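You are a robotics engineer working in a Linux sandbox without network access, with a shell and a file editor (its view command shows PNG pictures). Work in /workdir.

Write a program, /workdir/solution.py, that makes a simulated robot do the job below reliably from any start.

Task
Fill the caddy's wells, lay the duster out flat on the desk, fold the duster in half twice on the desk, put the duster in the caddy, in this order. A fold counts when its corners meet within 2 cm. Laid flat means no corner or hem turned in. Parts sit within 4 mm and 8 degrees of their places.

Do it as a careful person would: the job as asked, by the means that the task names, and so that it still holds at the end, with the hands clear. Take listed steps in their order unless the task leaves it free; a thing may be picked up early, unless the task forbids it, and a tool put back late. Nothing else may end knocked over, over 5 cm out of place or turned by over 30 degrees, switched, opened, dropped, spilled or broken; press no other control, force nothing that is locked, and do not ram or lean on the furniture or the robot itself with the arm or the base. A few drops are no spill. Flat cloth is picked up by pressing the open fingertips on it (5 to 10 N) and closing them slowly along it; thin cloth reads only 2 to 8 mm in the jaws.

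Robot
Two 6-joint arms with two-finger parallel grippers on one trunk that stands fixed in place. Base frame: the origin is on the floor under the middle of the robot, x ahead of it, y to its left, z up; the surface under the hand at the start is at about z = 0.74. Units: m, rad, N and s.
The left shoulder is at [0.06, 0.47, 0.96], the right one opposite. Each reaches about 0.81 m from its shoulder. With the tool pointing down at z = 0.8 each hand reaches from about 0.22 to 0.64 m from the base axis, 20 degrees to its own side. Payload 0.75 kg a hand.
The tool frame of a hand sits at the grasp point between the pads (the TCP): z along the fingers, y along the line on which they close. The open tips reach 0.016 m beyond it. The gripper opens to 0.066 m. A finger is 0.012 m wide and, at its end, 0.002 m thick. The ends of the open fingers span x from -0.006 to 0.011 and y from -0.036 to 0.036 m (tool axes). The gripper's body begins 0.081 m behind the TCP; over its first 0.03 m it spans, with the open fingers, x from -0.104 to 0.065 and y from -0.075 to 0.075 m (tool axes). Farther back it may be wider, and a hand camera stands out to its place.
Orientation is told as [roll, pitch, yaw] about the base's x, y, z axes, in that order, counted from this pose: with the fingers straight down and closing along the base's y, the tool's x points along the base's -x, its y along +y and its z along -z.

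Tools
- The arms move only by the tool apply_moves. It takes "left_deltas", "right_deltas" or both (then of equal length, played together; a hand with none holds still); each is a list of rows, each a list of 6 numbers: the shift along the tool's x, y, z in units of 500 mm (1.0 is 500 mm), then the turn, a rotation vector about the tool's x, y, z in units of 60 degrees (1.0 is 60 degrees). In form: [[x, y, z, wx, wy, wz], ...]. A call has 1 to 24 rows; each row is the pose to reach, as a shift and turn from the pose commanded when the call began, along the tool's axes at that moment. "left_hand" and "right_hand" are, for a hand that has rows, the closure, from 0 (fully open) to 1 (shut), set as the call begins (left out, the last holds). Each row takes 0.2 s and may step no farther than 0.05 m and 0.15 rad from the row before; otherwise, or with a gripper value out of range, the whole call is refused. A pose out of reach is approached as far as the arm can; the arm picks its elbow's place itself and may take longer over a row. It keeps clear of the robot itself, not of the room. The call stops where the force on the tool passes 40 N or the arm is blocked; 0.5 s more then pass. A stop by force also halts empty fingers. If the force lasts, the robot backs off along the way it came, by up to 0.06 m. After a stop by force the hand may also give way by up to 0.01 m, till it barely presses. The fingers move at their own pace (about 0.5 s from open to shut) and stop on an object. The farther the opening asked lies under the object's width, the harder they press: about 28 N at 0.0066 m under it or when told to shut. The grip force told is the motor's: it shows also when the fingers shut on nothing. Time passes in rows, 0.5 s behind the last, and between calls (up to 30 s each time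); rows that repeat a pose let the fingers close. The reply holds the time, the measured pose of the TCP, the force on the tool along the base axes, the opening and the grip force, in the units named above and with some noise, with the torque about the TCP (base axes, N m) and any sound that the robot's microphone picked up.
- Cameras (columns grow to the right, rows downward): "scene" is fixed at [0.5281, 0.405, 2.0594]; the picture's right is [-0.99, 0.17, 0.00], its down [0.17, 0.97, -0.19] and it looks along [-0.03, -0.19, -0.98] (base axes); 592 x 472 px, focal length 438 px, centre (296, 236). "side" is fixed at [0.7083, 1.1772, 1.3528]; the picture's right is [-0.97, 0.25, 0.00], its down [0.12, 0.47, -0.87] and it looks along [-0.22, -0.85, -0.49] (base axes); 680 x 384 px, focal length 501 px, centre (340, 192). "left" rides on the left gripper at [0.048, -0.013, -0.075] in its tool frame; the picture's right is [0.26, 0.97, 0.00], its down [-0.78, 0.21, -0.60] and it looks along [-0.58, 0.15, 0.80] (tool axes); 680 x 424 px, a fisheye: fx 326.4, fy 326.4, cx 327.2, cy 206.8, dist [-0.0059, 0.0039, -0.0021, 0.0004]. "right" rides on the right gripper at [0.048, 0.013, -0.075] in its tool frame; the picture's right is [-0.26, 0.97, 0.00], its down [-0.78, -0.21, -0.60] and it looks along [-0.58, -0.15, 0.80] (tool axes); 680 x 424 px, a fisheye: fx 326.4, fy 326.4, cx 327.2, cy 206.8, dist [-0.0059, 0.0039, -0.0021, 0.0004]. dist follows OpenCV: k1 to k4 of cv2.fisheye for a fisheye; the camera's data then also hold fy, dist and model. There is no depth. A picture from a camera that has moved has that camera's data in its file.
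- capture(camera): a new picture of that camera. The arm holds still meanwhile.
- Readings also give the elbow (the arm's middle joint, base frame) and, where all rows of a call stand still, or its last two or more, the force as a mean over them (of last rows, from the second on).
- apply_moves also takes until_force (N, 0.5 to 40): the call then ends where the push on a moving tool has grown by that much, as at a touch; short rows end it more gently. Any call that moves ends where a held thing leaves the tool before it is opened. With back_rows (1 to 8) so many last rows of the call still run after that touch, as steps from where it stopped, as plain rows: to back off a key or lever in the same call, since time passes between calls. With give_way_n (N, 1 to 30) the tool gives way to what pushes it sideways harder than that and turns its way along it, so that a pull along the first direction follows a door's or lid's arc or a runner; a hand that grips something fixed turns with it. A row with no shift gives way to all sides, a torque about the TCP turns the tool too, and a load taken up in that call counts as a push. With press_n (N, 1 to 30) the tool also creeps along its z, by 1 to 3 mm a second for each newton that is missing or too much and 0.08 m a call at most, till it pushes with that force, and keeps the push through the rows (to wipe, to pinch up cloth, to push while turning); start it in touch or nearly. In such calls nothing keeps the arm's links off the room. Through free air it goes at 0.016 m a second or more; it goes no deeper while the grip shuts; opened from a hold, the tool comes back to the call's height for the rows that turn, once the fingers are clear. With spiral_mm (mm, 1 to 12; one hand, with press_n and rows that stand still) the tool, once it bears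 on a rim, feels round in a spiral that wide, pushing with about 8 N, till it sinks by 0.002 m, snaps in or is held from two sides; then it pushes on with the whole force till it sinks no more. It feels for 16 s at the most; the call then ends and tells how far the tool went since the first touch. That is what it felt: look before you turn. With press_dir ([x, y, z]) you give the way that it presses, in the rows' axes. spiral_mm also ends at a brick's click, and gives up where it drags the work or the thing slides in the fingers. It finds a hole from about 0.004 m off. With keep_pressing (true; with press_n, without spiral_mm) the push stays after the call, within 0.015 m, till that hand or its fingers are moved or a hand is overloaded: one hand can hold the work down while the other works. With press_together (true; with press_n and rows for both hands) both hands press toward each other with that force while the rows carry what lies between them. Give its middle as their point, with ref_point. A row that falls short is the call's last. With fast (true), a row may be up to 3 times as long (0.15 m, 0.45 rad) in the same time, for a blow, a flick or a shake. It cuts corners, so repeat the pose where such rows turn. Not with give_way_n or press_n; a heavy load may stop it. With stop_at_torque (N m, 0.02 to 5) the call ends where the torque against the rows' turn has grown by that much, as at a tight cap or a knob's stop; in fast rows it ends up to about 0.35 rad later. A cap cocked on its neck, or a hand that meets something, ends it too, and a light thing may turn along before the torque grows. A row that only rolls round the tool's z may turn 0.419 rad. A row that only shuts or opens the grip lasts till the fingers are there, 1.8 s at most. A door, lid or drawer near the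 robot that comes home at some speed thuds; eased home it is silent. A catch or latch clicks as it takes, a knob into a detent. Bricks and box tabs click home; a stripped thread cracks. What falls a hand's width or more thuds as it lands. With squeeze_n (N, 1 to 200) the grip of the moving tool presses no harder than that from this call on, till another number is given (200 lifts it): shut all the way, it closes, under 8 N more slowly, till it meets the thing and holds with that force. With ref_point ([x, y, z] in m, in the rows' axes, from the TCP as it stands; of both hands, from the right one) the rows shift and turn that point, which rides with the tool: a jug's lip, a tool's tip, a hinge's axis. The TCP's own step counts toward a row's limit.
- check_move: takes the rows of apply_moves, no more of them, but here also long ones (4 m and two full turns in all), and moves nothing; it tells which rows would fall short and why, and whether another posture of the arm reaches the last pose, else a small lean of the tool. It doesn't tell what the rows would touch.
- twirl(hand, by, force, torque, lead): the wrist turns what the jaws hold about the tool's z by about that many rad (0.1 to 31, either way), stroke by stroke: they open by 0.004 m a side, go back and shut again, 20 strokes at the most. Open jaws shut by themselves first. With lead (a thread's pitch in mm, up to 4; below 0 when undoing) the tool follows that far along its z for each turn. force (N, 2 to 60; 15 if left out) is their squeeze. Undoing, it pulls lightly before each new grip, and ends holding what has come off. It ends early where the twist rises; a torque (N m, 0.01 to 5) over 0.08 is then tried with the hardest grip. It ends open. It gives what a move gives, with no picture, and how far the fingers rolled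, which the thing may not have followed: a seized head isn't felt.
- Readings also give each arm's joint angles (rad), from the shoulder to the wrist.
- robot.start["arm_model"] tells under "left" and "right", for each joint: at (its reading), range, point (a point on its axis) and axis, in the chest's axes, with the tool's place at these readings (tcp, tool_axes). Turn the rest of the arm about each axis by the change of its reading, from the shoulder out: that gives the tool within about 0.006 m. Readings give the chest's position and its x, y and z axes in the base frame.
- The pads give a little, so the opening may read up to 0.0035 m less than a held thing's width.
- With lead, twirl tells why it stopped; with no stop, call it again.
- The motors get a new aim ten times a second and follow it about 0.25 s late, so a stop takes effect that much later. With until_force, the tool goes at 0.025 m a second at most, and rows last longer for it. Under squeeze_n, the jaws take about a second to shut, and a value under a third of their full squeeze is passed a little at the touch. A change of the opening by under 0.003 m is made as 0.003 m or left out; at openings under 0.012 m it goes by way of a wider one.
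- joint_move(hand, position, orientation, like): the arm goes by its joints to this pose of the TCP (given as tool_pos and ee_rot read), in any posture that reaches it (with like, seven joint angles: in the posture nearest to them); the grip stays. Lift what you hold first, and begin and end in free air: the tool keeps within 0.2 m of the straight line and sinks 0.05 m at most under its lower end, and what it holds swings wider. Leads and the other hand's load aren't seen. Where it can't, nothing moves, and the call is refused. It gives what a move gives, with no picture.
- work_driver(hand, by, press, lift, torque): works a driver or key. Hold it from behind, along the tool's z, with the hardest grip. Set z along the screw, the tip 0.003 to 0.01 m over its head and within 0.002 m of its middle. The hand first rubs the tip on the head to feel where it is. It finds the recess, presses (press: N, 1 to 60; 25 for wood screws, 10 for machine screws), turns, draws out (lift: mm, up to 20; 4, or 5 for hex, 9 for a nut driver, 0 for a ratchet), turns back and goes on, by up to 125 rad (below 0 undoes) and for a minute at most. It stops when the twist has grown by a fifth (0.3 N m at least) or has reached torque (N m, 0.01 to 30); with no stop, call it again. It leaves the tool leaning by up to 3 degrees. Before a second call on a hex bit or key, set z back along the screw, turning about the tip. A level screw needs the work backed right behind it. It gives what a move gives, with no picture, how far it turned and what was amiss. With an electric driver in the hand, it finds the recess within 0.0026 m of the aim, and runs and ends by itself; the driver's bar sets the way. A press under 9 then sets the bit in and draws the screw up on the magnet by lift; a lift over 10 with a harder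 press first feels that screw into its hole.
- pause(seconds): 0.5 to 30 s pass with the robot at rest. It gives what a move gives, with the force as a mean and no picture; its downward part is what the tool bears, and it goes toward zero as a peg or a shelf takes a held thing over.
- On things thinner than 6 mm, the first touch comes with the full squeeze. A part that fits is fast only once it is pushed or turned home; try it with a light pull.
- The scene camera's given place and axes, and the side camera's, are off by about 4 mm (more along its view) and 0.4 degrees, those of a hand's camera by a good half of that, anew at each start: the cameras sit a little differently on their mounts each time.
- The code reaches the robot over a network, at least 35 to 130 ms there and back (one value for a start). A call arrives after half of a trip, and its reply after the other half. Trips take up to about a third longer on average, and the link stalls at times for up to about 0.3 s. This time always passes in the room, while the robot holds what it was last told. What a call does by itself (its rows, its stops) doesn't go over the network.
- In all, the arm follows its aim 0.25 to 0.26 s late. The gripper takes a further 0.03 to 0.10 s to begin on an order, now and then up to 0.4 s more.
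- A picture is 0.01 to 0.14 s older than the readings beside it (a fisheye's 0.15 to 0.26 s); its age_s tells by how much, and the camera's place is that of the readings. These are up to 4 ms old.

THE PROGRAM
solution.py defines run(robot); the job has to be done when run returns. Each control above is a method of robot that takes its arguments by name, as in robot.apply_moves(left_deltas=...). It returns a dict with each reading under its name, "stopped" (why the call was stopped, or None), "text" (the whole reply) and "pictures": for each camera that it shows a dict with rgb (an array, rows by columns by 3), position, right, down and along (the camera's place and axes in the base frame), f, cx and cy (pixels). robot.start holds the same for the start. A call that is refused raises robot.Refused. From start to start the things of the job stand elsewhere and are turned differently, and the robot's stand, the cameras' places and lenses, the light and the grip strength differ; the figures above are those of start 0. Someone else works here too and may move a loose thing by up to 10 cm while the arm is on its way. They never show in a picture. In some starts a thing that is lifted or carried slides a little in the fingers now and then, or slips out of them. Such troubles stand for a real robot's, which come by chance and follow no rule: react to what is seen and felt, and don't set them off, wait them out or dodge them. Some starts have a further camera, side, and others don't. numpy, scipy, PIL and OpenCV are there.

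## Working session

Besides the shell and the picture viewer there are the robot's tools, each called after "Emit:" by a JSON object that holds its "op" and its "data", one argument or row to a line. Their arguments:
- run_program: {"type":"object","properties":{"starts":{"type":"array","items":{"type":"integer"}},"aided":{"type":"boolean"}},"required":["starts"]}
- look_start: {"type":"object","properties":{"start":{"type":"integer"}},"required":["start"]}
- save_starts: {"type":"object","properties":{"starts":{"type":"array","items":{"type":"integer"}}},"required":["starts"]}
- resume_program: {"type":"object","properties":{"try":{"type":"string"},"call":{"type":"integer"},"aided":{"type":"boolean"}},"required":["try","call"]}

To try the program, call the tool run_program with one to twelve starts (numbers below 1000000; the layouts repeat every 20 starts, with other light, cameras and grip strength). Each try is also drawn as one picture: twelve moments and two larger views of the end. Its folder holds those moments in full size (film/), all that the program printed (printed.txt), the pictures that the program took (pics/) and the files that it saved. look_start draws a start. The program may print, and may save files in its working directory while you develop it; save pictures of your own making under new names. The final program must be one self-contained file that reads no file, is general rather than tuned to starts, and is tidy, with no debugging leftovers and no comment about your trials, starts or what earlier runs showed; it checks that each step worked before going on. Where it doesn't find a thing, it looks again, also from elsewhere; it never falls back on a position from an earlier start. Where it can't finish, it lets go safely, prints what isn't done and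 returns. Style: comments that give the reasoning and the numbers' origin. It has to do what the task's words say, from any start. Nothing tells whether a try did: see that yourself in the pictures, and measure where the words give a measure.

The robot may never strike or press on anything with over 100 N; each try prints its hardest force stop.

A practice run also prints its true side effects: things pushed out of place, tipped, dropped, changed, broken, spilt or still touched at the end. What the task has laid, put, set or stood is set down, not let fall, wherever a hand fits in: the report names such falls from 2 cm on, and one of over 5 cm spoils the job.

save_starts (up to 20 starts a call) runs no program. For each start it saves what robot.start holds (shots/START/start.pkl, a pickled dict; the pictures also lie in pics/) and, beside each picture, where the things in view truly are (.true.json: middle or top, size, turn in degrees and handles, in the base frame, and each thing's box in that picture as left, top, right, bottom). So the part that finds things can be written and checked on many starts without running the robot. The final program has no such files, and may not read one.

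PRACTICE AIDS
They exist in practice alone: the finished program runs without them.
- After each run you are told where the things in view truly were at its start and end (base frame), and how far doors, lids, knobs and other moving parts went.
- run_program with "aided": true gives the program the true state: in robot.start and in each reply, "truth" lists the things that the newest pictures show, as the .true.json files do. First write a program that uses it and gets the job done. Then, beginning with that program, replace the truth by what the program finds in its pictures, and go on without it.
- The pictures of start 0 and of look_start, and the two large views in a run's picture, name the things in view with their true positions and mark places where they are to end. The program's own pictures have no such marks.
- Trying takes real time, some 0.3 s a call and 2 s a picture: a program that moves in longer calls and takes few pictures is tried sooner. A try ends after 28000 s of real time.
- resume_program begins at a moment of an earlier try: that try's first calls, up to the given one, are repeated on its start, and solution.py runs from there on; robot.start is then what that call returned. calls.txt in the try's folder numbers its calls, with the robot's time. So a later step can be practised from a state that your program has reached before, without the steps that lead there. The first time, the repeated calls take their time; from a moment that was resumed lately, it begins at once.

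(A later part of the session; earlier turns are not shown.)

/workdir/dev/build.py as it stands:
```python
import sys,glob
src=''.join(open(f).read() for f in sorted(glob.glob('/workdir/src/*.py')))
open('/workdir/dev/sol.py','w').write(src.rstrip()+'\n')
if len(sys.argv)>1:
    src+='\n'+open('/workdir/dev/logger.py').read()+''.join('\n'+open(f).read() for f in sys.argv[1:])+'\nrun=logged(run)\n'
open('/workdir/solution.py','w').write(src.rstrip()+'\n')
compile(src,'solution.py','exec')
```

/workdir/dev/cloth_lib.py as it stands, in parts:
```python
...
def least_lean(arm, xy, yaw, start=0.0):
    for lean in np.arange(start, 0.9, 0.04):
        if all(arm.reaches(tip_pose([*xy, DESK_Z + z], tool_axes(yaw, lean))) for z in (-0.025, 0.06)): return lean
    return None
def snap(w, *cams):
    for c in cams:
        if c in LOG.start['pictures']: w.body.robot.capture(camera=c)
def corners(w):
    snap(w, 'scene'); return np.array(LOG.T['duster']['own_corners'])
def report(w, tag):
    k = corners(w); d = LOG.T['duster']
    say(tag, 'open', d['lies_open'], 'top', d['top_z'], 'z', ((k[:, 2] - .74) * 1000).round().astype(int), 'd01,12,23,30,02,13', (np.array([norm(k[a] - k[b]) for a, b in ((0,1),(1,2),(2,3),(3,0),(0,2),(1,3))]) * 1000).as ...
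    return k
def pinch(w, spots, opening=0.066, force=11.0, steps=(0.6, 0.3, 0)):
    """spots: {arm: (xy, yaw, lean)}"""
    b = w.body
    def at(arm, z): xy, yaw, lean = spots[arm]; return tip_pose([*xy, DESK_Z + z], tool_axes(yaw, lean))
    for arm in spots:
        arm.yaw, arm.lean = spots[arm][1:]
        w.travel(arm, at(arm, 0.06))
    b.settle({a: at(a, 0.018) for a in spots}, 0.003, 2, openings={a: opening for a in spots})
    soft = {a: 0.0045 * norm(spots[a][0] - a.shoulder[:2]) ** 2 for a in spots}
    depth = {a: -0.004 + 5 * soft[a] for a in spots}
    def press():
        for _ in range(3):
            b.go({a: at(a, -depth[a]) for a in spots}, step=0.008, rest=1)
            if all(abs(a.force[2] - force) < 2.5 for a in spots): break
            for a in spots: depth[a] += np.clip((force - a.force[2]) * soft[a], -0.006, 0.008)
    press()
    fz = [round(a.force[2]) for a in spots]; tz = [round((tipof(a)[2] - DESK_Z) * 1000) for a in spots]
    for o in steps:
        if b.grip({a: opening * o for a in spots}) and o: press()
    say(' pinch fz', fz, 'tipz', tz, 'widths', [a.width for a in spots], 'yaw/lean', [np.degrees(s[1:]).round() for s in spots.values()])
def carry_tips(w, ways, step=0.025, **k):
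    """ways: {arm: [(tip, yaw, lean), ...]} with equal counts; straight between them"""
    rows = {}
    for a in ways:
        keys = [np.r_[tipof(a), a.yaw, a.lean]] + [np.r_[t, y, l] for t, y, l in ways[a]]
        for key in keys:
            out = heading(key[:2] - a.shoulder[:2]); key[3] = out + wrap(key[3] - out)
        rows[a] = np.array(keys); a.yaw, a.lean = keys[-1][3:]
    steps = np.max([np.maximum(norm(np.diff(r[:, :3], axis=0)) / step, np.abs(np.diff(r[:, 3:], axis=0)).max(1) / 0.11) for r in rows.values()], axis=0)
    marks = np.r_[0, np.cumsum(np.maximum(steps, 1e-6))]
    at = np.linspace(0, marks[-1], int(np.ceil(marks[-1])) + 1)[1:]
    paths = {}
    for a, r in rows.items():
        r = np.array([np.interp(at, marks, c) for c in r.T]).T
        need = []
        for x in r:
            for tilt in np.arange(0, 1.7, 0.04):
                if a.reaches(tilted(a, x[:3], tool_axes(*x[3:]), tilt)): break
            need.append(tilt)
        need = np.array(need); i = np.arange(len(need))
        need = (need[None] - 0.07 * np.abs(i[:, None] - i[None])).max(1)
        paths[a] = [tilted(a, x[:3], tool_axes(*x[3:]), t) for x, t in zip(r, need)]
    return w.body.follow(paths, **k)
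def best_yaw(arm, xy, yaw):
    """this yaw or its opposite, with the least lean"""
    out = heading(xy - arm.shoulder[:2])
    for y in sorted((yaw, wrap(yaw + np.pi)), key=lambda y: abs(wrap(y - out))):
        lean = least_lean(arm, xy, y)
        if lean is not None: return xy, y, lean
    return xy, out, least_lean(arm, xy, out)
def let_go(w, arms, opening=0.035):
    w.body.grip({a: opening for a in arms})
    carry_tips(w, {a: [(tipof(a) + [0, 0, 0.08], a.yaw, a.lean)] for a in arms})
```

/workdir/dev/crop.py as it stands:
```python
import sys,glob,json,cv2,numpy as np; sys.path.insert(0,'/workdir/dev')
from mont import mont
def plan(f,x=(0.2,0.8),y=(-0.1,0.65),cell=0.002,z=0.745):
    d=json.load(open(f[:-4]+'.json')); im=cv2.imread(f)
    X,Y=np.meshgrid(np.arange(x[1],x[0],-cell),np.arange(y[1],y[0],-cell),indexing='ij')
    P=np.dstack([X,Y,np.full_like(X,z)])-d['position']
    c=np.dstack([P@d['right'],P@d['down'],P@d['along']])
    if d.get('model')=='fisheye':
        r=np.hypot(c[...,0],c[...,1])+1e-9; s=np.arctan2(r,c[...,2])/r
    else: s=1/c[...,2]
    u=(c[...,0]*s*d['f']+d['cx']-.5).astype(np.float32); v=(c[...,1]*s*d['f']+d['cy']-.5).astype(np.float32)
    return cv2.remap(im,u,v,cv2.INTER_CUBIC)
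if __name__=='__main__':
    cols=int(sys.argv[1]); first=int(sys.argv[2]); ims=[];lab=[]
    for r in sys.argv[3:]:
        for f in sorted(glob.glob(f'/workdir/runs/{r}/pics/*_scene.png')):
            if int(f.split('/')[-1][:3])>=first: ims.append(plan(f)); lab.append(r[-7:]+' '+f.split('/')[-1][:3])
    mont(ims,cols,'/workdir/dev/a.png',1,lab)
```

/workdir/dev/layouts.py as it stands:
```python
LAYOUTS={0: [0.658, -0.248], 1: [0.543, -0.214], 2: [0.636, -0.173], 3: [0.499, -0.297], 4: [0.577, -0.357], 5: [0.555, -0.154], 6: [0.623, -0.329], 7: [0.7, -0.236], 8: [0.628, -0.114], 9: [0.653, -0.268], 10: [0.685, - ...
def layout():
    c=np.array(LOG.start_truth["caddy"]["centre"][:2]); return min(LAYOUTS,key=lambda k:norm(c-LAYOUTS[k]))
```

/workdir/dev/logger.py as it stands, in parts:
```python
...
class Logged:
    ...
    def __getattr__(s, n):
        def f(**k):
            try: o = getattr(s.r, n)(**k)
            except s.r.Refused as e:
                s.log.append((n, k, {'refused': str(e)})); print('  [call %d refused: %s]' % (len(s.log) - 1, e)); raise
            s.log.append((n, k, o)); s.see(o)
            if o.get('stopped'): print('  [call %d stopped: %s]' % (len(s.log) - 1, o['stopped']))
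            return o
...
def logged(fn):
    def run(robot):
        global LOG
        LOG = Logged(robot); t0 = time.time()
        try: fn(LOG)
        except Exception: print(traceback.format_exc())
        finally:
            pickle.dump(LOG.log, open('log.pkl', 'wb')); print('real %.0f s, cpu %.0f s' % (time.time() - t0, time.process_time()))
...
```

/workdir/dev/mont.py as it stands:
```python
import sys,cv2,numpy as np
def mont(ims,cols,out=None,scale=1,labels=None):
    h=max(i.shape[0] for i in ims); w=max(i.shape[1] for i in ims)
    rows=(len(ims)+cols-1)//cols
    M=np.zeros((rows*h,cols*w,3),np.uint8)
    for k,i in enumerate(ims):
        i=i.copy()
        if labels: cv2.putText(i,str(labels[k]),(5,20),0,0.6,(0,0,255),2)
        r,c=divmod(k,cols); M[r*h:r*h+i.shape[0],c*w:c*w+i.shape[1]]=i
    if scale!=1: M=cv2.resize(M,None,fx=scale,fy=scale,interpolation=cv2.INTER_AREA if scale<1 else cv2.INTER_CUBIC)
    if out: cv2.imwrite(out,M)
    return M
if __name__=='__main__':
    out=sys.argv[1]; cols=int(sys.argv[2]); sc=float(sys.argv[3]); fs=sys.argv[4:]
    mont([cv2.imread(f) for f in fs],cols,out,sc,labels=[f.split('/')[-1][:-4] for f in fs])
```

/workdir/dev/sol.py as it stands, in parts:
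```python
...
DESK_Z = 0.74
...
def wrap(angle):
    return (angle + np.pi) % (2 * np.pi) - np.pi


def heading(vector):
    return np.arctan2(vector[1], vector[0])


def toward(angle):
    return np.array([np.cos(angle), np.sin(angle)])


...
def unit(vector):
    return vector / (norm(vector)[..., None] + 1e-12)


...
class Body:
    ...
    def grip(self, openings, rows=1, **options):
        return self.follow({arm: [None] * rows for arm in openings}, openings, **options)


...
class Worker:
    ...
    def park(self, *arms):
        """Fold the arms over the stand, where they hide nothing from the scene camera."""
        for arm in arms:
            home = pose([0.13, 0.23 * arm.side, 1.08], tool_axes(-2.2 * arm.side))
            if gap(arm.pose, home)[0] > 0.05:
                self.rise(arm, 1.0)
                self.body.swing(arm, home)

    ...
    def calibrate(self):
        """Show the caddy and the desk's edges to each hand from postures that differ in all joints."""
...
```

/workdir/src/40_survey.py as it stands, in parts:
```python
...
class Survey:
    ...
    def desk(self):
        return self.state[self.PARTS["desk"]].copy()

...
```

View /workdir/dev/a.png

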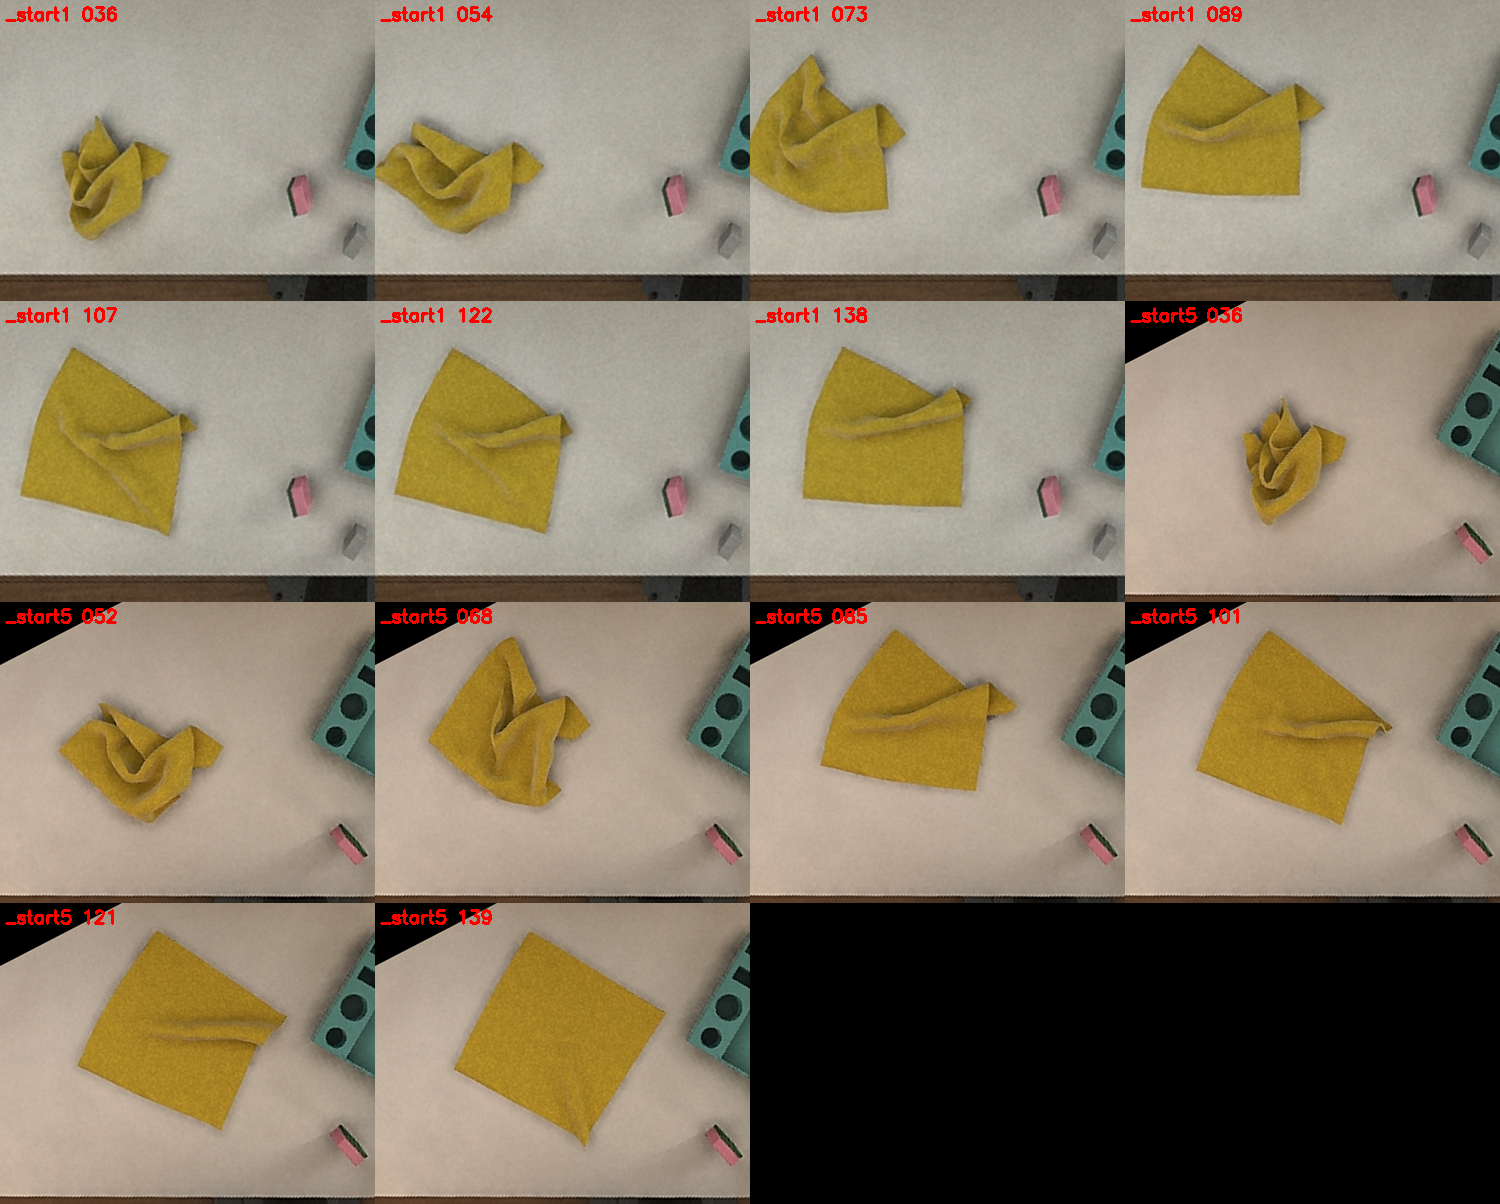

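View /workdir/dev/b.png

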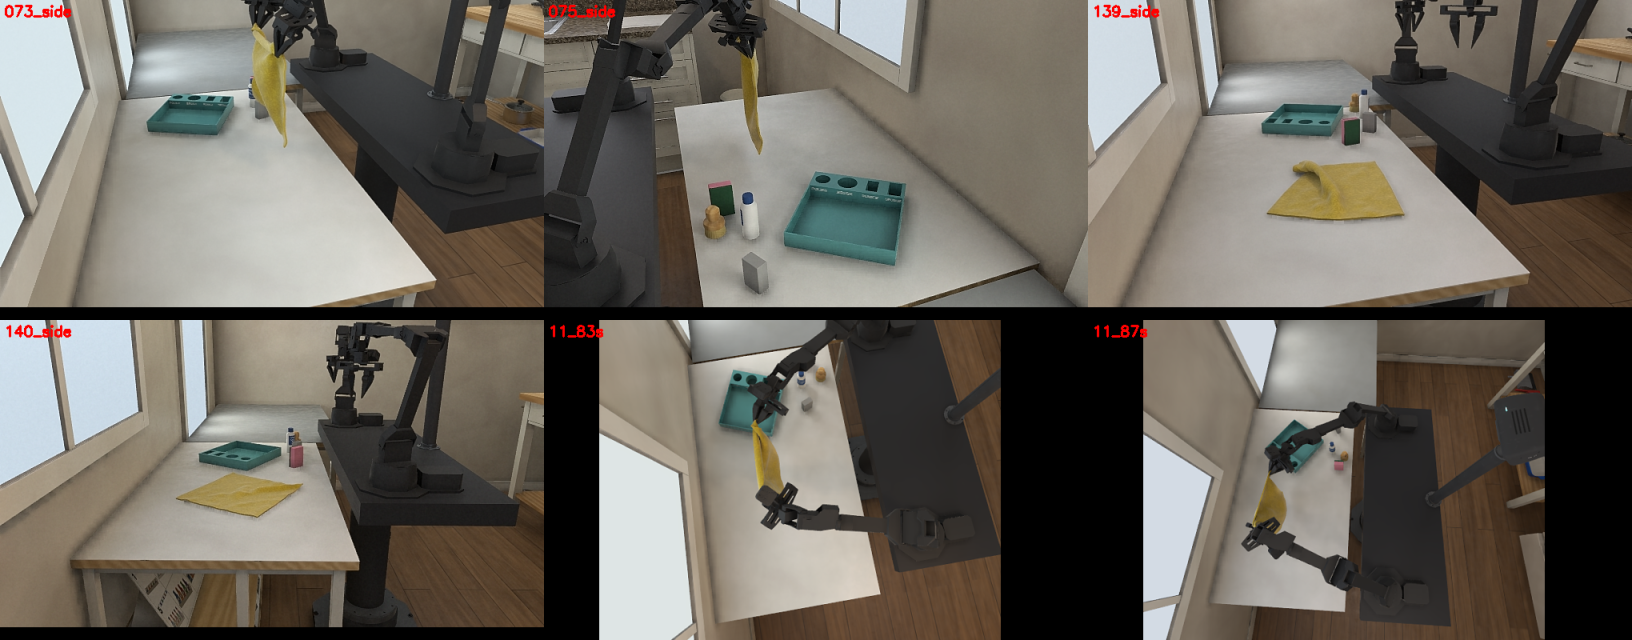

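```bash
cd /workdir; python3 - <<'E'
s=open('dev/cloth_lib.py').read()
s=s.replace("""key[3] = out + wrap(key[3] - out)
""","""key[3] = out + wrap(key[3] - out)
        for key in keys[1:]:
            out = heading(key[:2] - a.shoulder[:2]); key[3] = out + np.clip(key[3] - out, -2.6, 2.6)
""")
s=s.replace("""    for o in steps:
        if b.grip({a: opening * o for a in spots}) and o: press()
""","""    if getattr(w, 'squeeze', 0): b.grip({a: 0 for a in spots}, rows=3, squeeze_n=w.squeeze)
    else:
        for o in steps:
            if b.grip({a: opening * o for a in spots}) and o: press()
""")
s+='''
def pinch_well(w, spots, opening=0.066):
    for k in range(3):
        pinch(w, spots, opening)
        bad = [a for a in spots if a.width < 0.0008]
        if not bad: return
        let_go(w, bad, 0.05); spots = {a: spots[a] for a in bad}
'''
open('dev/cloth_lib.py','w').write(s)
s=open('dev/logger.py').read()
s=s.replace("o['stopped']))","o['stopped'][8:70]))").replace("print(traceback.format_exc())","print(''.join(traceback.format_exc().splitlines(True)[-1:]), [(f.name, f.lineno) for f in traceback.extract_tb(__import__('sys').exc_info()[2])][1:])")
open('dev/logger.py','w').write(s)
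E
cat > dev/exp5.py <<'E'
def two_hand(w, variant):
    L, R = w.left, w.right; b = w.body; s = w.survey
    x0 = max(s.desk[0] - 0.35, 0.25); yc = variant.get('yc', 0.12)
    k = corners(w); c = np.array(LOG.T['duster']['centre'])
    yaw = heading(c - k[3]); g = k[3, :2] + 0.02 * toward(yaw)
    pinch_well(w, {L: best_yaw(L, g, yaw)})
    A = np.array([x0 + 0.12, yc - 0.13])
    carry_tips(w, {L: [([*g, .76], L.yaw, 0), ([*A, .76], L.yaw, 0), ([*A, .745], L.yaw, 0)]})
    let_go(w, [L]); w.park(L)
    k = corners(w); c = np.array(LOG.T['duster']['centre'])
    yr = heading(c - k[3]); gr = k[3, :2] + 0.018 * toward(yr)
    yl = heading(c - k[0]); gl = k[0, :2] + 0.018 * toward(yl)
    sr = best_yaw(R, gr, yr); sl = (gl, yl, least_lean(L, gl, yl))
    if sl[2] is None: sl = best_yaw(L, gl, yl)
    pinch_well(w, {R: sr, L: sl}, 0.055)
    flip = np.pi if abs(wrap(L.yaw - yl)) > 2 else 0
    h = variant.get('h', 0.135)
    def both(x, z, yaw=0.8): return {R: ([x, yc - h, z], yaw, 0), L: ([x, yc + h, z], -yaw + flip, 0)}
    def path(*ws, **k): return carry_tips(w, {a: [x[a] for x in ws] for a in (L, R)}, **k)
    path({R: ([*gr, .82], R.yaw, R.lean), L: ([*gl, .82], L.yaw, L.lean)}, both(0.45, 1.0, 1.2), both(0.55, 1.08, 1.2), both(0.65, 1.07, 1.0), step=0.03, rest=4)
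    report(w, 'hang'); snap(w, 'side')
    xe = x0 + 0.05
    path(both(0.61, 1.01), both(0.47, 0.87), both(xe + 0.04, 0.775), both(xe, 0.75), step=0.025)
    let_go(w, [L, R]); w.park(L, R)
    k = report(w, 'laid'); snap(w, 'side')
    return k
def name_corners(k):
    k = k[:, :2]; near = np.argsort(k[:, 0])[:2]; far = np.argsort(k[:, 0])[2:]
    return (*k[near[np.argsort(k[near, 1])]], *k[far[np.argsort(k[far, 1])]])
ARC = ((0.03, 0.03), (0.2, 0.09), (0.5, 0.12), (0.8, 0.08), (0.97, 0.03), (1, 0.012))
def fold_one(w, k, variant):
    L, R = w.left, w.right
    nr, nl, fr, fl = name_corners(k)
    spots, ways = {}, {}
    for a, p, q, other in ((R, nr, fr, nl), (L, nl, fl, nr)):
        u, v = unit(q - p), unit(other - p)
        if variant['pinch'] == 'diag':
            g = p + 0.012 * (u + v); spots[a] = best_yaw(a, g, heading(u + v)); opening = 0.05; e = q + 0.012 * (v - u)
        elif variant['pinch'] == 'hem':
            g = p + 0.002 * u + 0.014 * v; spots[a] = best_yaw(a, g, heading(v)); opening = 0.04; e = q + 0.014 * v - 0.012 * u
        elif a is L:
            g = (nr + nl) / 2 + 0.005 * u; spots[a] = best_yaw(a, g, heading(v)); opening = 0.05; e = (fr + fl) / 2 - 0.012 * u
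        else: continue
        y0, l0 = spots[a][1:]; y1 = y0 + variant.get('turn', 0) * a.side
        ways[a] = [([*(g + (e - g) * f), DESK_Z + z], y0 + (y1 - y0) * f, l0) for f, z in ARC]
    pinch_well(w, spots, opening); snap(w, 'left')
    carry_tips(w, ways, step=0.02, rest=1); snap(w, 'side', 'left'); report(w, 'held')
    let_go(w, list(spots)); w.park(L, R)
    k = report(w, 'fold1'); snap(w, 'side')
    return nr, nl, fr, fl
def fold_two(w, c, variant):
    L = w.left; nr, nl, fr, fl = c
    p, q = fl + 0.24 * (nl - fl), fr + 0.24 * (nr - fr); u = unit(q - p)
    g = p + variant.get('bite', 0.005) * u; e = q - 0.012 * u
    if variant.get('across', 1): spot = best_yaw(L, g, heading(fl - nl))
    else: g = p + 0.014 * u; spot = best_yaw(L, g, heading(u))
    pinch_well(w, {L: spot}, 0.05); snap(w, 'left')
    carry_tips(w, {L: [([*(g + (e - g) * f), DESK_Z + z + 0.004], spot[1], 0) for f, z in ARC]}, step=0.02, rest=1); snap(w, 'side', 'left'); report(w, 'held')
    let_go(w, [L]); w.park(L)
    k = report(w, 'fold2'); snap(w, 'side')
def run(robot):
    w = Worker(robot); w.calibrate(); n = layout()
    v = {0: dict(pinch='diag'), 6: dict(pinch='hem', squeeze=60), 9: dict(pinch='mid', h=0.14), 17: dict(pinch='hem', across=0), 11: dict(pinch='diag', turn=1.2, squeeze=60, bite=0.012), 7: dict(pinch='mid', squeeze=60, yc=0.14)}[n]
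    w.squeeze = v.get('squeeze', 0)
    fold_two(w, fold_one(w, two_hand(w, v), v), v)
E
python3 dev/build.py dev/layouts.py dev/cloth_lib.py dev/exp5.py
```

```text
(no output)
```

Emit:
{"op": "run_program", "data": {
  "starts": [0,6,9,17,11,7],
  "aided": true
}}

```text
start 0: the program ran to its end; ended at 162 s after 114 calls; force stops 1, the hardest at 40 N; side effects: none; picture: runs/006_start0/film.png
truly, at the start (base frame, m): caddy middle [0.658, -0.248, 0.76], turned 158.0 degrees; polish bottle middle [0.415, -0.307, 0.797], turned 150.0 degrees; pot brush middle [0.317, -0.331, 0.776], turned -156.0 degrees; pumice block middle [0.409, -0.189, 0.775], turned -67.0 degrees; dry sponge middle [0.377, -0.412, 0.782], turned -104.0 degrees; duster middle [0.425, 0.207, 0.762], its own corners [[0.549, 0.235, 0.761], [0.466, 0.282, 0.743], [0.351, 0.147, 0.744], [0.496, 0.093, 0.743]], 28% lying open; desk top [0.599, 0.09, 0.74], turned 90.0 degrees; caddy top [0.671, -0.217, 0.745], turned 158.0 degrees
truly, at the end (base frame, m): caddy middle [0.658, -0.248, 0.76], turned 158.0 degrees; polish bottle middle [0.415, -0.307, 0.797], turned 150.0 degrees; pot brush middle [0.317, -0.331, 0.776], turned -156.0 degrees; pumice block middle [0.409, -0.189, 0.775], turned -67.0 degrees; dry sponge middle [0.377, -0.412, 0.782], turned -104.0 degrees; duster middle [0.423, 0.001, 0.753], its own corners [[0.514, -0.099, 0.743], [0.469, -0.094, 0.757], [0.453, -0.067, 0.743], [0.457, -0.085, 0.744]], 32% lying open; desk top [0.599, 0.09, 0.74], turned 90.0 degrees; caddy top [0.671, -0.217, 0.745], turned 158.0 degrees
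 38    46s  pinch fz [10] tipz [6] widths [0.0042] yaw/lean [array([-58.,   0.])]
 54    72s  pinch fz [9, 10] tipz [4, 6] widths [0.0034, 0.0042] yaw/lean [array([75.,  0.]), array([-171.,    0.])]
 57    79s hang open 0.15 top 1.096 z [322  66 152 332] d01,12,23,30,02,13 [264 296 182 296 368 367]
 66    98s laid open 0.82 top 0.779 z [ 7 10  3  6] d01,12,23,30,02,13 [309 317 203 289 391 394]
  [call 77 stopped: in row 1 (left hand): the force on the tool passed its limit a]
  [call 78 stopped: in row 2 (left hand): the held thing left the tool; the comman]
 82   122s  pinch fz [16, 31] tipz [1, 2] widths [0.0049, 0.0049] yaw/lean [array([36.,  0.]), array([-51.,   0.])]
 87   127s held open 0.47 top 0.777 z [23  7  3 34] d01,12,23,30,02,13 [ 34 316  48 304 299 325]
 94   138s fold1 open 0.55 top 0.763 z [ 7  7  3 10] d01,12,23,30,02,13 [ 58 314  20 313 299 331]
103   149s  pinch fz [10] tipz [8] widths [0.0072] yaw/lean [array([-10.,   0.])]
108   154s held open 0.28 top 0.785 z [13 37  3 11] d01,12,23,30,02,13 [80 51 20 56 67 59]
113   162s fold2 open 0.32 top 0.78 z [ 3 17  3  4] d01,12,23,30,02,13 [47 34 18 58 68 19]
real 485 s, cpu 1 s

start 6: the program ran to its end; ended at 146 s after 101 calls; force stops 0; side effects: none; picture: runs/006_start6/film.png
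truly, at the start (base frame, m): caddy middle [0.623, -0.329, 0.76], turned -35.0 degrees; polish bottle middle [0.379, -0.306, 0.797], turned -153.0 degrees; pot brush middle [0.301, -0.269, 0.776], turned 94.0 degrees; pumice block middle [0.356, -0.467, 0.775], turned 30.0 degrees; dry sponge middle [0.331, -0.196, 0.782], turned -90.0 degrees; duster middle [0.492, 0.225, 0.76], its own corners [[0.621, 0.19, 0.761], [0.573, 0.285, 0.743], [0.414, 0.207, 0.743], [0.491, 0.087, 0.746]], 29% lying open; desk top [0.599, -0.01, 0.74], turned 90.0 degrees; caddy top [0.603, -0.357, 0.745], turned -35.0 degrees
truly, at the end (base frame, m): caddy middle [0.623, -0.329, 0.76], turned -35.0 degrees; polish bottle middle [0.379, -0.306, 0.797], turned -153.0 degrees; pot brush middle [0.301, -0.269, 0.776], turned 94.0 degrees; pumice block middle [0.356, -0.467, 0.775], turned 30.0 degrees; dry sponge middle [0.331, -0.196, 0.782], turned -90.0 degrees; duster middle [0.505, 0.04, 0.753], its own corners [[0.582, -0.051, 0.743], [0.577, -0.035, 0.761], [0.578, -0.02, 0.743], [0.578, -0.022, 0.748]], 29% lying open; desk top [0.599, -0.01, 0.74], turned 90.0 degrees; caddy top [0.603, -0.357, 0.745], turned -35.0 degrees
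 37    45s  pinch fz [10] tipz [5] widths [0.0076] yaw/lean [array([-90.,   0.])]
 51    77s  pinch fz [11, 11] tipz [3, 4] widths [0.003, 0.0069] yaw/lean [array([68.,  0.]), array([-7., 18.])]
 54    85s hang open 0.1 top 1.096 z [326  67  50 346] d01,12,23,30,02,13 [259 311 296 295 404 417]
 63   100s laid open 0.98 top 0.755 z [6 9 3 3] d01,12,23,30,02,13 [308 316 314 307 444 435]
 72   112s  pinch fz [10, 13] tipz [3, 4] widths [0.0057, 0.0028] yaw/lean [array([89.,  0.]), array([-91.,   0.])]
 77   117s held open 0.5 top 0.77 z [24  5  3 11] d01,12,23,30,02,13 [ 19 308  22 315 306 318]
 84   127s fold1 open 0.51 top 0.76 z [13  4  3 19] d01,12,23,30,02,13 [ 19 315  16 310 309 316]
 90   135s  pinch fz [12] tipz [7] widths [0.0046] yaw/lean [array([-1.,  0.])]
 95   140s held open 0.26 top 0.788 z [44 44  3 11] d01,12,23,30,02,13 [77 77  8 35 44 73]
100   146s fold2 open 0.29 top 0.792 z [ 3 21  3  8] d01,12,23,30,02,13 [24 23  5 29 31 18]
real 434 s, cpu 1 s

start 9: the program ran to its end; ended at 134 s after 102 calls; force stops 0; side effects: none; picture: runs/006_start9/film.png
truly, at the start (base frame, m): caddy middle [0.653, -0.268, 0.76], turned 165.0 degrees; polish bottle middle [0.432, -0.348, 0.797], turned 115.0 degrees; pot brush middle [0.434, -0.488, 0.776], turned 166.0 degrees; pumice block middle [0.383, -0.275, 0.775], turned 69.0 degrees; dry sponge middle [0.385, -0.127, 0.782], turned 84.0 degrees; duster middle [0.479, 0.211, 0.762], its own corners [[0.598, 0.245, 0.757], [0.526, 0.29, 0.743], [0.4, 0.142, 0.744], [0.565, 0.116, 0.743]], 29% lying open; desk top [0.649, 0.04, 0.74], turned 90.0 degrees; caddy top [0.662, -0.236, 0.745], turned 165.0 degrees
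truly, at the end (base frame, m): caddy middle [0.653, -0.268, 0.76], turned 165.0 degrees; polish bottle middle [0.432, -0.348, 0.797], turned 115.0 degrees; pot brush middle [0.434, -0.488, 0.776], turned 166.0 degrees; pumice block middle [0.383, -0.275, 0.775], turned 69.0 degrees; dry sponge middle [0.385, -0.127, 0.782], turned 84.0 degrees; duster middle [0.443, 0.01, 0.759], its own corners [[0.371, 0.034, 0.751], [0.51, -0.084, 0.743], [0.466, -0.096, 0.743], [0.396, 0.068, 0.751]], 24% lying open; desk top [0.649, 0.04, 0.74], turned 90.0 degrees; caddy top [0.662, -0.236, 0.745], turned 165.0 degrees
 38    44s  pinch fz [9] tipz [3] widths [0.003] yaw/lean [array([-48.,   5.])]
 53    68s  pinch fz [10, 11] tipz [4, 6] widths [0.0027, 0.0042] yaw/lean [array([72.,  0.]), array([ 6., 11.])]
 56    76s hang open 0.14 top 1.1 z [328  75 134 332] d01,12,23,30,02,13 [255 304 200 305 383 375]
 65    92s laid open 0.82 top 0.776 z [-11   7   3  30] d01,12,23,30,02,13 [311 317 171 309 400 374]
 73   100s  pinch fz [10] tipz [6] widths [0.0084] yaw/lean [array([-81.,   0.])]
 78   105s held open 0.44 top 0.781 z [39  7  3 18] d01,12,23,30,02,13 [157 315 183 111 271 231]
 83   112s fold1 open 0.45 top 0.788 z [33  7  3 16] d01,12,23,30,02,13 [161 313 183 117 277 236]
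 91   122s  pinch fz [12] tipz [5] widths [0.003] yaw/lean [array([-7.,  0.])]
 96   127s held open 0.23 top 0.789 z [12 20  3 16] d01,12,23,30,02,13 [186  52 176  41 161 190]
101   134s fold2 open 0.24 top 0.79 z [11  3  3 11] d01,12,23,30,02,13 [182  45 178  42 161 190]
real 398 s, cpu 1 s

start 17: the program ran to its end; ended at 159 s after 119 calls; force stops 0; side effects: none; picture: runs/006_start17/film.png
truly, at the start (base frame, m): caddy middle [0.672, -0.299, 0.76], turned -30.0 degrees; polish bottle middle [0.451, -0.355, 0.797], turned 84.0 degrees; pot brush middle [0.386, -0.221, 0.776], turned 171.0 degrees; pumice block middle [0.361, -0.353, 0.775], turned 14.0 degrees; dry sponge middle [0.325, -0.126, 0.782], turned -92.0 degrees; duster middle [0.38, 0.298, 0.762], its own corners [[0.5, 0.239, 0.757], [0.47, 0.332, 0.743], [0.297, 0.297, 0.744], [0.324, 0.173, 0.757]], 28% lying open; desk top [0.549, 0.04, 0.74], turned 90.0 degrees; caddy top [0.655, -0.329, 0.745], turned -30.0 degrees
truly, at the end (base frame, m): caddy middle [0.672, -0.299, 0.76], turned -30.0 degrees; polish bottle middle [0.451, -0.355, 0.797], turned 84.0 degrees; pot brush middle [0.386, -0.221, 0.776], turned 171.0 degrees; pumice block middle [0.361, -0.353, 0.775], turned 14.0 degrees; dry sponge middle [0.325, -0.126, 0.782], turned -92.0 degrees; duster middle [0.404, -0.041, 0.76], its own corners [[0.487, -0.097, 0.771], [0.456, -0.054, 0.778], [0.444, -0.094, 0.743], [0.443, -0.101, 0.746]], 23% lying open; desk top [0.549, 0.04, 0.74], turned 90.0 degrees; caddy top [0.655, -0.329, 0.745], turned -30.0 degrees
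 41    48s  pinch fz [6] tipz [2] widths [0.0027] yaw/lean [array([-114.,    0.])]
  [call 56 stopped: in row 1 (right hand): the held thing left the tool; the comma]
 60    77s  pinch fz [13, 10] tipz [0, 8] widths [0.0027, 0.0043] yaw/lean [array([83.,  0.]), array([-150.,    0.])]
 63    84s hang open 0.14 top 1.12 z [341  68 182 342] d01,12,23,30,02,13 [281 281 167 298 358 358]
 72    98s laid open 0.76 top 0.785 z [ 8 10  3 16] d01,12,23,30,02,13 [309 315 142 299 400 338]
 84   113s  pinch fz [8, -5] tipz [4, 5] widths [0.0027, 0.0023] yaw/lean [array([98.,  0.]), array([-82.,   0.])]
 89   118s held open 0.49 top 0.773 z [19  2  3 27] d01,12,23,30,02,13 [ 17 312  30 309 308 315]
 96   128s fold1 open 0.51 top 0.761 z [15  5  3 13] d01,12,23,30,02,13 [ 22 313  11 311 308 317]
  [call 104 stopped: in row 1 (left hand): the held thing left the tool; the comman]
108   147s  pinch fz [10] tipz [9] widths [0.009] yaw/lean [array([-107.,    0.])]
113   152s held open 0.22 top 0.789 z [31 25  2  6] d01,12,23,30,02,13 [39 58  8 56 53 63]
118   159s fold2 open 0.23 top 0.815 z [31 38  3  6] d01,12,23,30,02,13 [53 54  7 50 51 58]
real 500 s, cpu 1 s

start 11: the program ran to its end; ended at 153 s after 103 calls; force stops 0; side effects: none; picture: runs/006_start11/film.png
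truly, at the start (base frame, m): caddy middle [0.577, -0.308, 0.76], turned 28.0 degrees; polish bottle middle [0.288, -0.269, 0.797], turned 147.0 degrees; pot brush middle [0.414, -0.58, 0.776], turned -7.0 degrees; pumice block middle [0.355, -0.372, 0.775], turned -104.0 degrees; dry sponge middle [0.304, -0.118, 0.782], turned 93.0 degrees; duster middle [0.437, 0.124, 0.766], its own corners [[0.548, 0.073, 0.743], [0.5, 0.184, 0.743], [0.372, 0.111, 0.743], [0.437, -0.011, 0.751]], 23% lying open; desk top [0.549, -0.06, 0.74], turned 90.0 degrees; caddy top [0.593, -0.339, 0.745], turned 28.0 degrees
truly, at the end (base frame, m): caddy middle [0.577, -0.308, 0.76], turned 28.0 degrees; polish bottle middle [0.288, -0.269, 0.797], turned 147.0 degrees; pot brush middle [0.414, -0.58, 0.776], turned -7.0 degrees; pumice block middle [0.355, -0.372, 0.775], turned -104.0 degrees; dry sponge middle [0.304, -0.118, 0.782], turned 93.0 degrees; duster middle [0.471, 0.004, 0.753], its own corners [[0.55, -0.099, 0.743], [0.54, -0.093, 0.749], [0.529, -0.05, 0.743], [0.526, -0.056, 0.747]], 30% lying open; desk top [0.549, -0.06, 0.74], turned 90.0 degrees; caddy top [0.593, -0.339, 0.745], turned 28.0 degrees
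 36    46s  pinch fz [9] tipz [2] widths [0.0037] yaw/lean [array([-90.,   5.])]
 51    77s  pinch fz [12, 9] tipz [0, 2] widths [0.0081, 0.0085] yaw/lean [array([62.,  0.]), array([-7., 11.])]
 54    85s hang open 0.15 top 1.104 z [343  83 111 328] d01,12,23,30,02,13 [261 303 222 297 397 367]
 63   101s laid open 0.82 top 0.772 z [ 5 10  3  8] d01,12,23,30,02,13 [301 315 225 287 412 383]
 74   115s  pinch fz [10, 26] tipz [5, 4] widths [0.0078, 0.0037] yaw/lean [array([43.,  0.]), array([-43.,   0.])]
 79   120s held open 0.49 top 0.78 z [28 11  3 37] d01,12,23,30,02,13 [ 58 315  72 251 281 296]
 86   132s fold1 open 0.51 top 0.76 z [13  9  3 15] d01,12,23,30,02,13 [ 16 316  13 315 308 322]
 92   140s  pinch fz [13] tipz [7] widths [0.0104] yaw/lean [array([-2.,  0.])]
 97   145s held open 0.23 top 0.801 z [61 41  3 12] d01,12,23,30,02,13 [28 55 11 62 66 55]
102   153s fold2 open 0.3 top 0.774 z [3 9 3 7] d01,12,23,30,02,13 [13 44  7 49 53 39]
real 438 s, cpu 1 s

start 7: the program ran to its end; ended at 160 s after 123 calls; force stops 2, the hardest at 48 N; side effects: none; picture: runs/006_start7/film.png
truly, at the start (base frame, m): caddy middle [0.7, -0.236, 0.76], turned -171.0 degrees; polish bottle middle [0.352, -0.349, 0.797], turned 154.0 degrees; pot brush middle [0.491, -0.209, 0.776], turned -137.0 degrees; pumice block middle [0.343, -0.041, 0.775], turned -57.0 degrees; dry sponge middle [0.355, -0.125, 0.782], turned -11.0 degrees; duster middle [0.419, 0.338, 0.762], its own corners [[0.54, 0.277, 0.744], [0.508, 0.386, 0.743], [0.37, 0.342, 0.743], [0.405, 0.212, 0.745]], 31% lying open; desk top [0.599, 0.09, 0.74], turned 90.0 degrees; caddy top [0.695, -0.202, 0.745], turned -171.0 degrees
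truly, at the end (base frame, m): caddy middle [0.7, -0.236, 0.76], turned -171.0 degrees; polish bottle middle [0.352, -0.349, 0.797], turned 154.0 degrees; pot brush middle [0.491, -0.209, 0.776], turned -137.0 degrees; pumice block middle [0.361, -0.074, 0.753], turned -56.0 degrees; dry sponge middle [0.352, -0.15, 0.782], turned -4.0 degrees; duster middle [0.472, -0.016, 0.761], its own corners [[0.578, -0.044, 0.743], [0.574, 0.034, 0.743], [0.453, -0.01, 0.743], [0.313, -0.007, 0.745]], 31% lying open; desk top [0.599, 0.09, 0.74], turned 90.0 degrees; caddy top [0.695, -0.202, 0.745], turned -171.0 degrees
 36    38s  pinch fz [12] tipz [6] widths [0.0088] yaw/lean [array([-96.,   0.])]
 50    60s  pinch fz [10, 9] tipz [7, 9] widths [0.0103, 0.0] yaw/lean [array([86.,  0.]), array([-153.,    0.])]
 60    72s  pinch fz [-5] tipz [14] widths [0.0] yaw/lean [array([-153.,    0.])]
 71    86s  pinch fz [-4] tipz [14] widths [0.0] yaw/lean [array([-153.,    0.])]
 76    95s hang open 0.16 top 1.089 z [106   3 164 317] d01,12,23,30,02,13 [199 187 153 227  99 329]
 85   109s laid open 0.38 top 0.779 z [ 3 29  3 13] d01,12,23,30,02,13 [161 190 130 278 158 312]
  [call 91 stopped: in row 11 (left hand): the force on the tool passed its limit ]
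  [call 94 stopped: in row 1 (left hand): the force on the tool passed its limit a]
 94   124s  pinch fz [33] tipz [67] widths [0.0443] yaw/lean [array([7., 0.])]
 99   129s held open 0.37 top 0.777 z [ 3 33  3 10] d01,12,23,30,02,13 [158 185 134 278 152 309]
104   135s fold1 open 0.38 top 0.777 z [ 3 35  3 10] d01,12,23,30,02,13 [158 184 134 279 154 310]
112   145s  pinch fz [10] tipz [10] widths [0.0073] yaw/lean [array([-41.,  14.])]
117   149s held open 0.29 top 0.797 z [3 8 2 5] d01,12,23,30,02,13 [ 89 111 138 262 125 240]
122   160s fold2 open 0.31 top 0.804 z [3 3 3 5] d01,12,23,30,02,13 [ 78 128 140 267 129 264]
real 552 s, cpu 1 s
```

```bash
cd /workdir; cat > dev/crop2.py <<'E'
import sys,glob; sys.path.insert(0,'/workdir/dev')
from crop import plan; from mont import mont
n=int(sys.argv[1]); ims=[];lab=[]
for r in sys.argv[2:]:
    for f in sorted(glob.glob(f'/workdir/runs/{r}/pics/*_scene.png'))[-n:]:
        ims.append(plan(f,(0.22,0.70),(-0.16,0.36),0.002)); lab.append(r[-7:]+' '+f.split('/')[-1][:3])
mont(ims,n,'/workdir/dev/a.png',1,lab)
E
python3 dev/crop2.py 6 006_start0 006_start6 006_start9 006_start17 006_start11; python3 dev/mont.py dev/b.png 3 0.8 $(ls runs/006_start6/pics/*_side.png | tail -6)  $(ls runs/006_start6/pics/*_left.png | tail -4) $(ls runs/006_start0/pics/*_side.png | tail -6 | head -2)
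```

```text
(no output)
```

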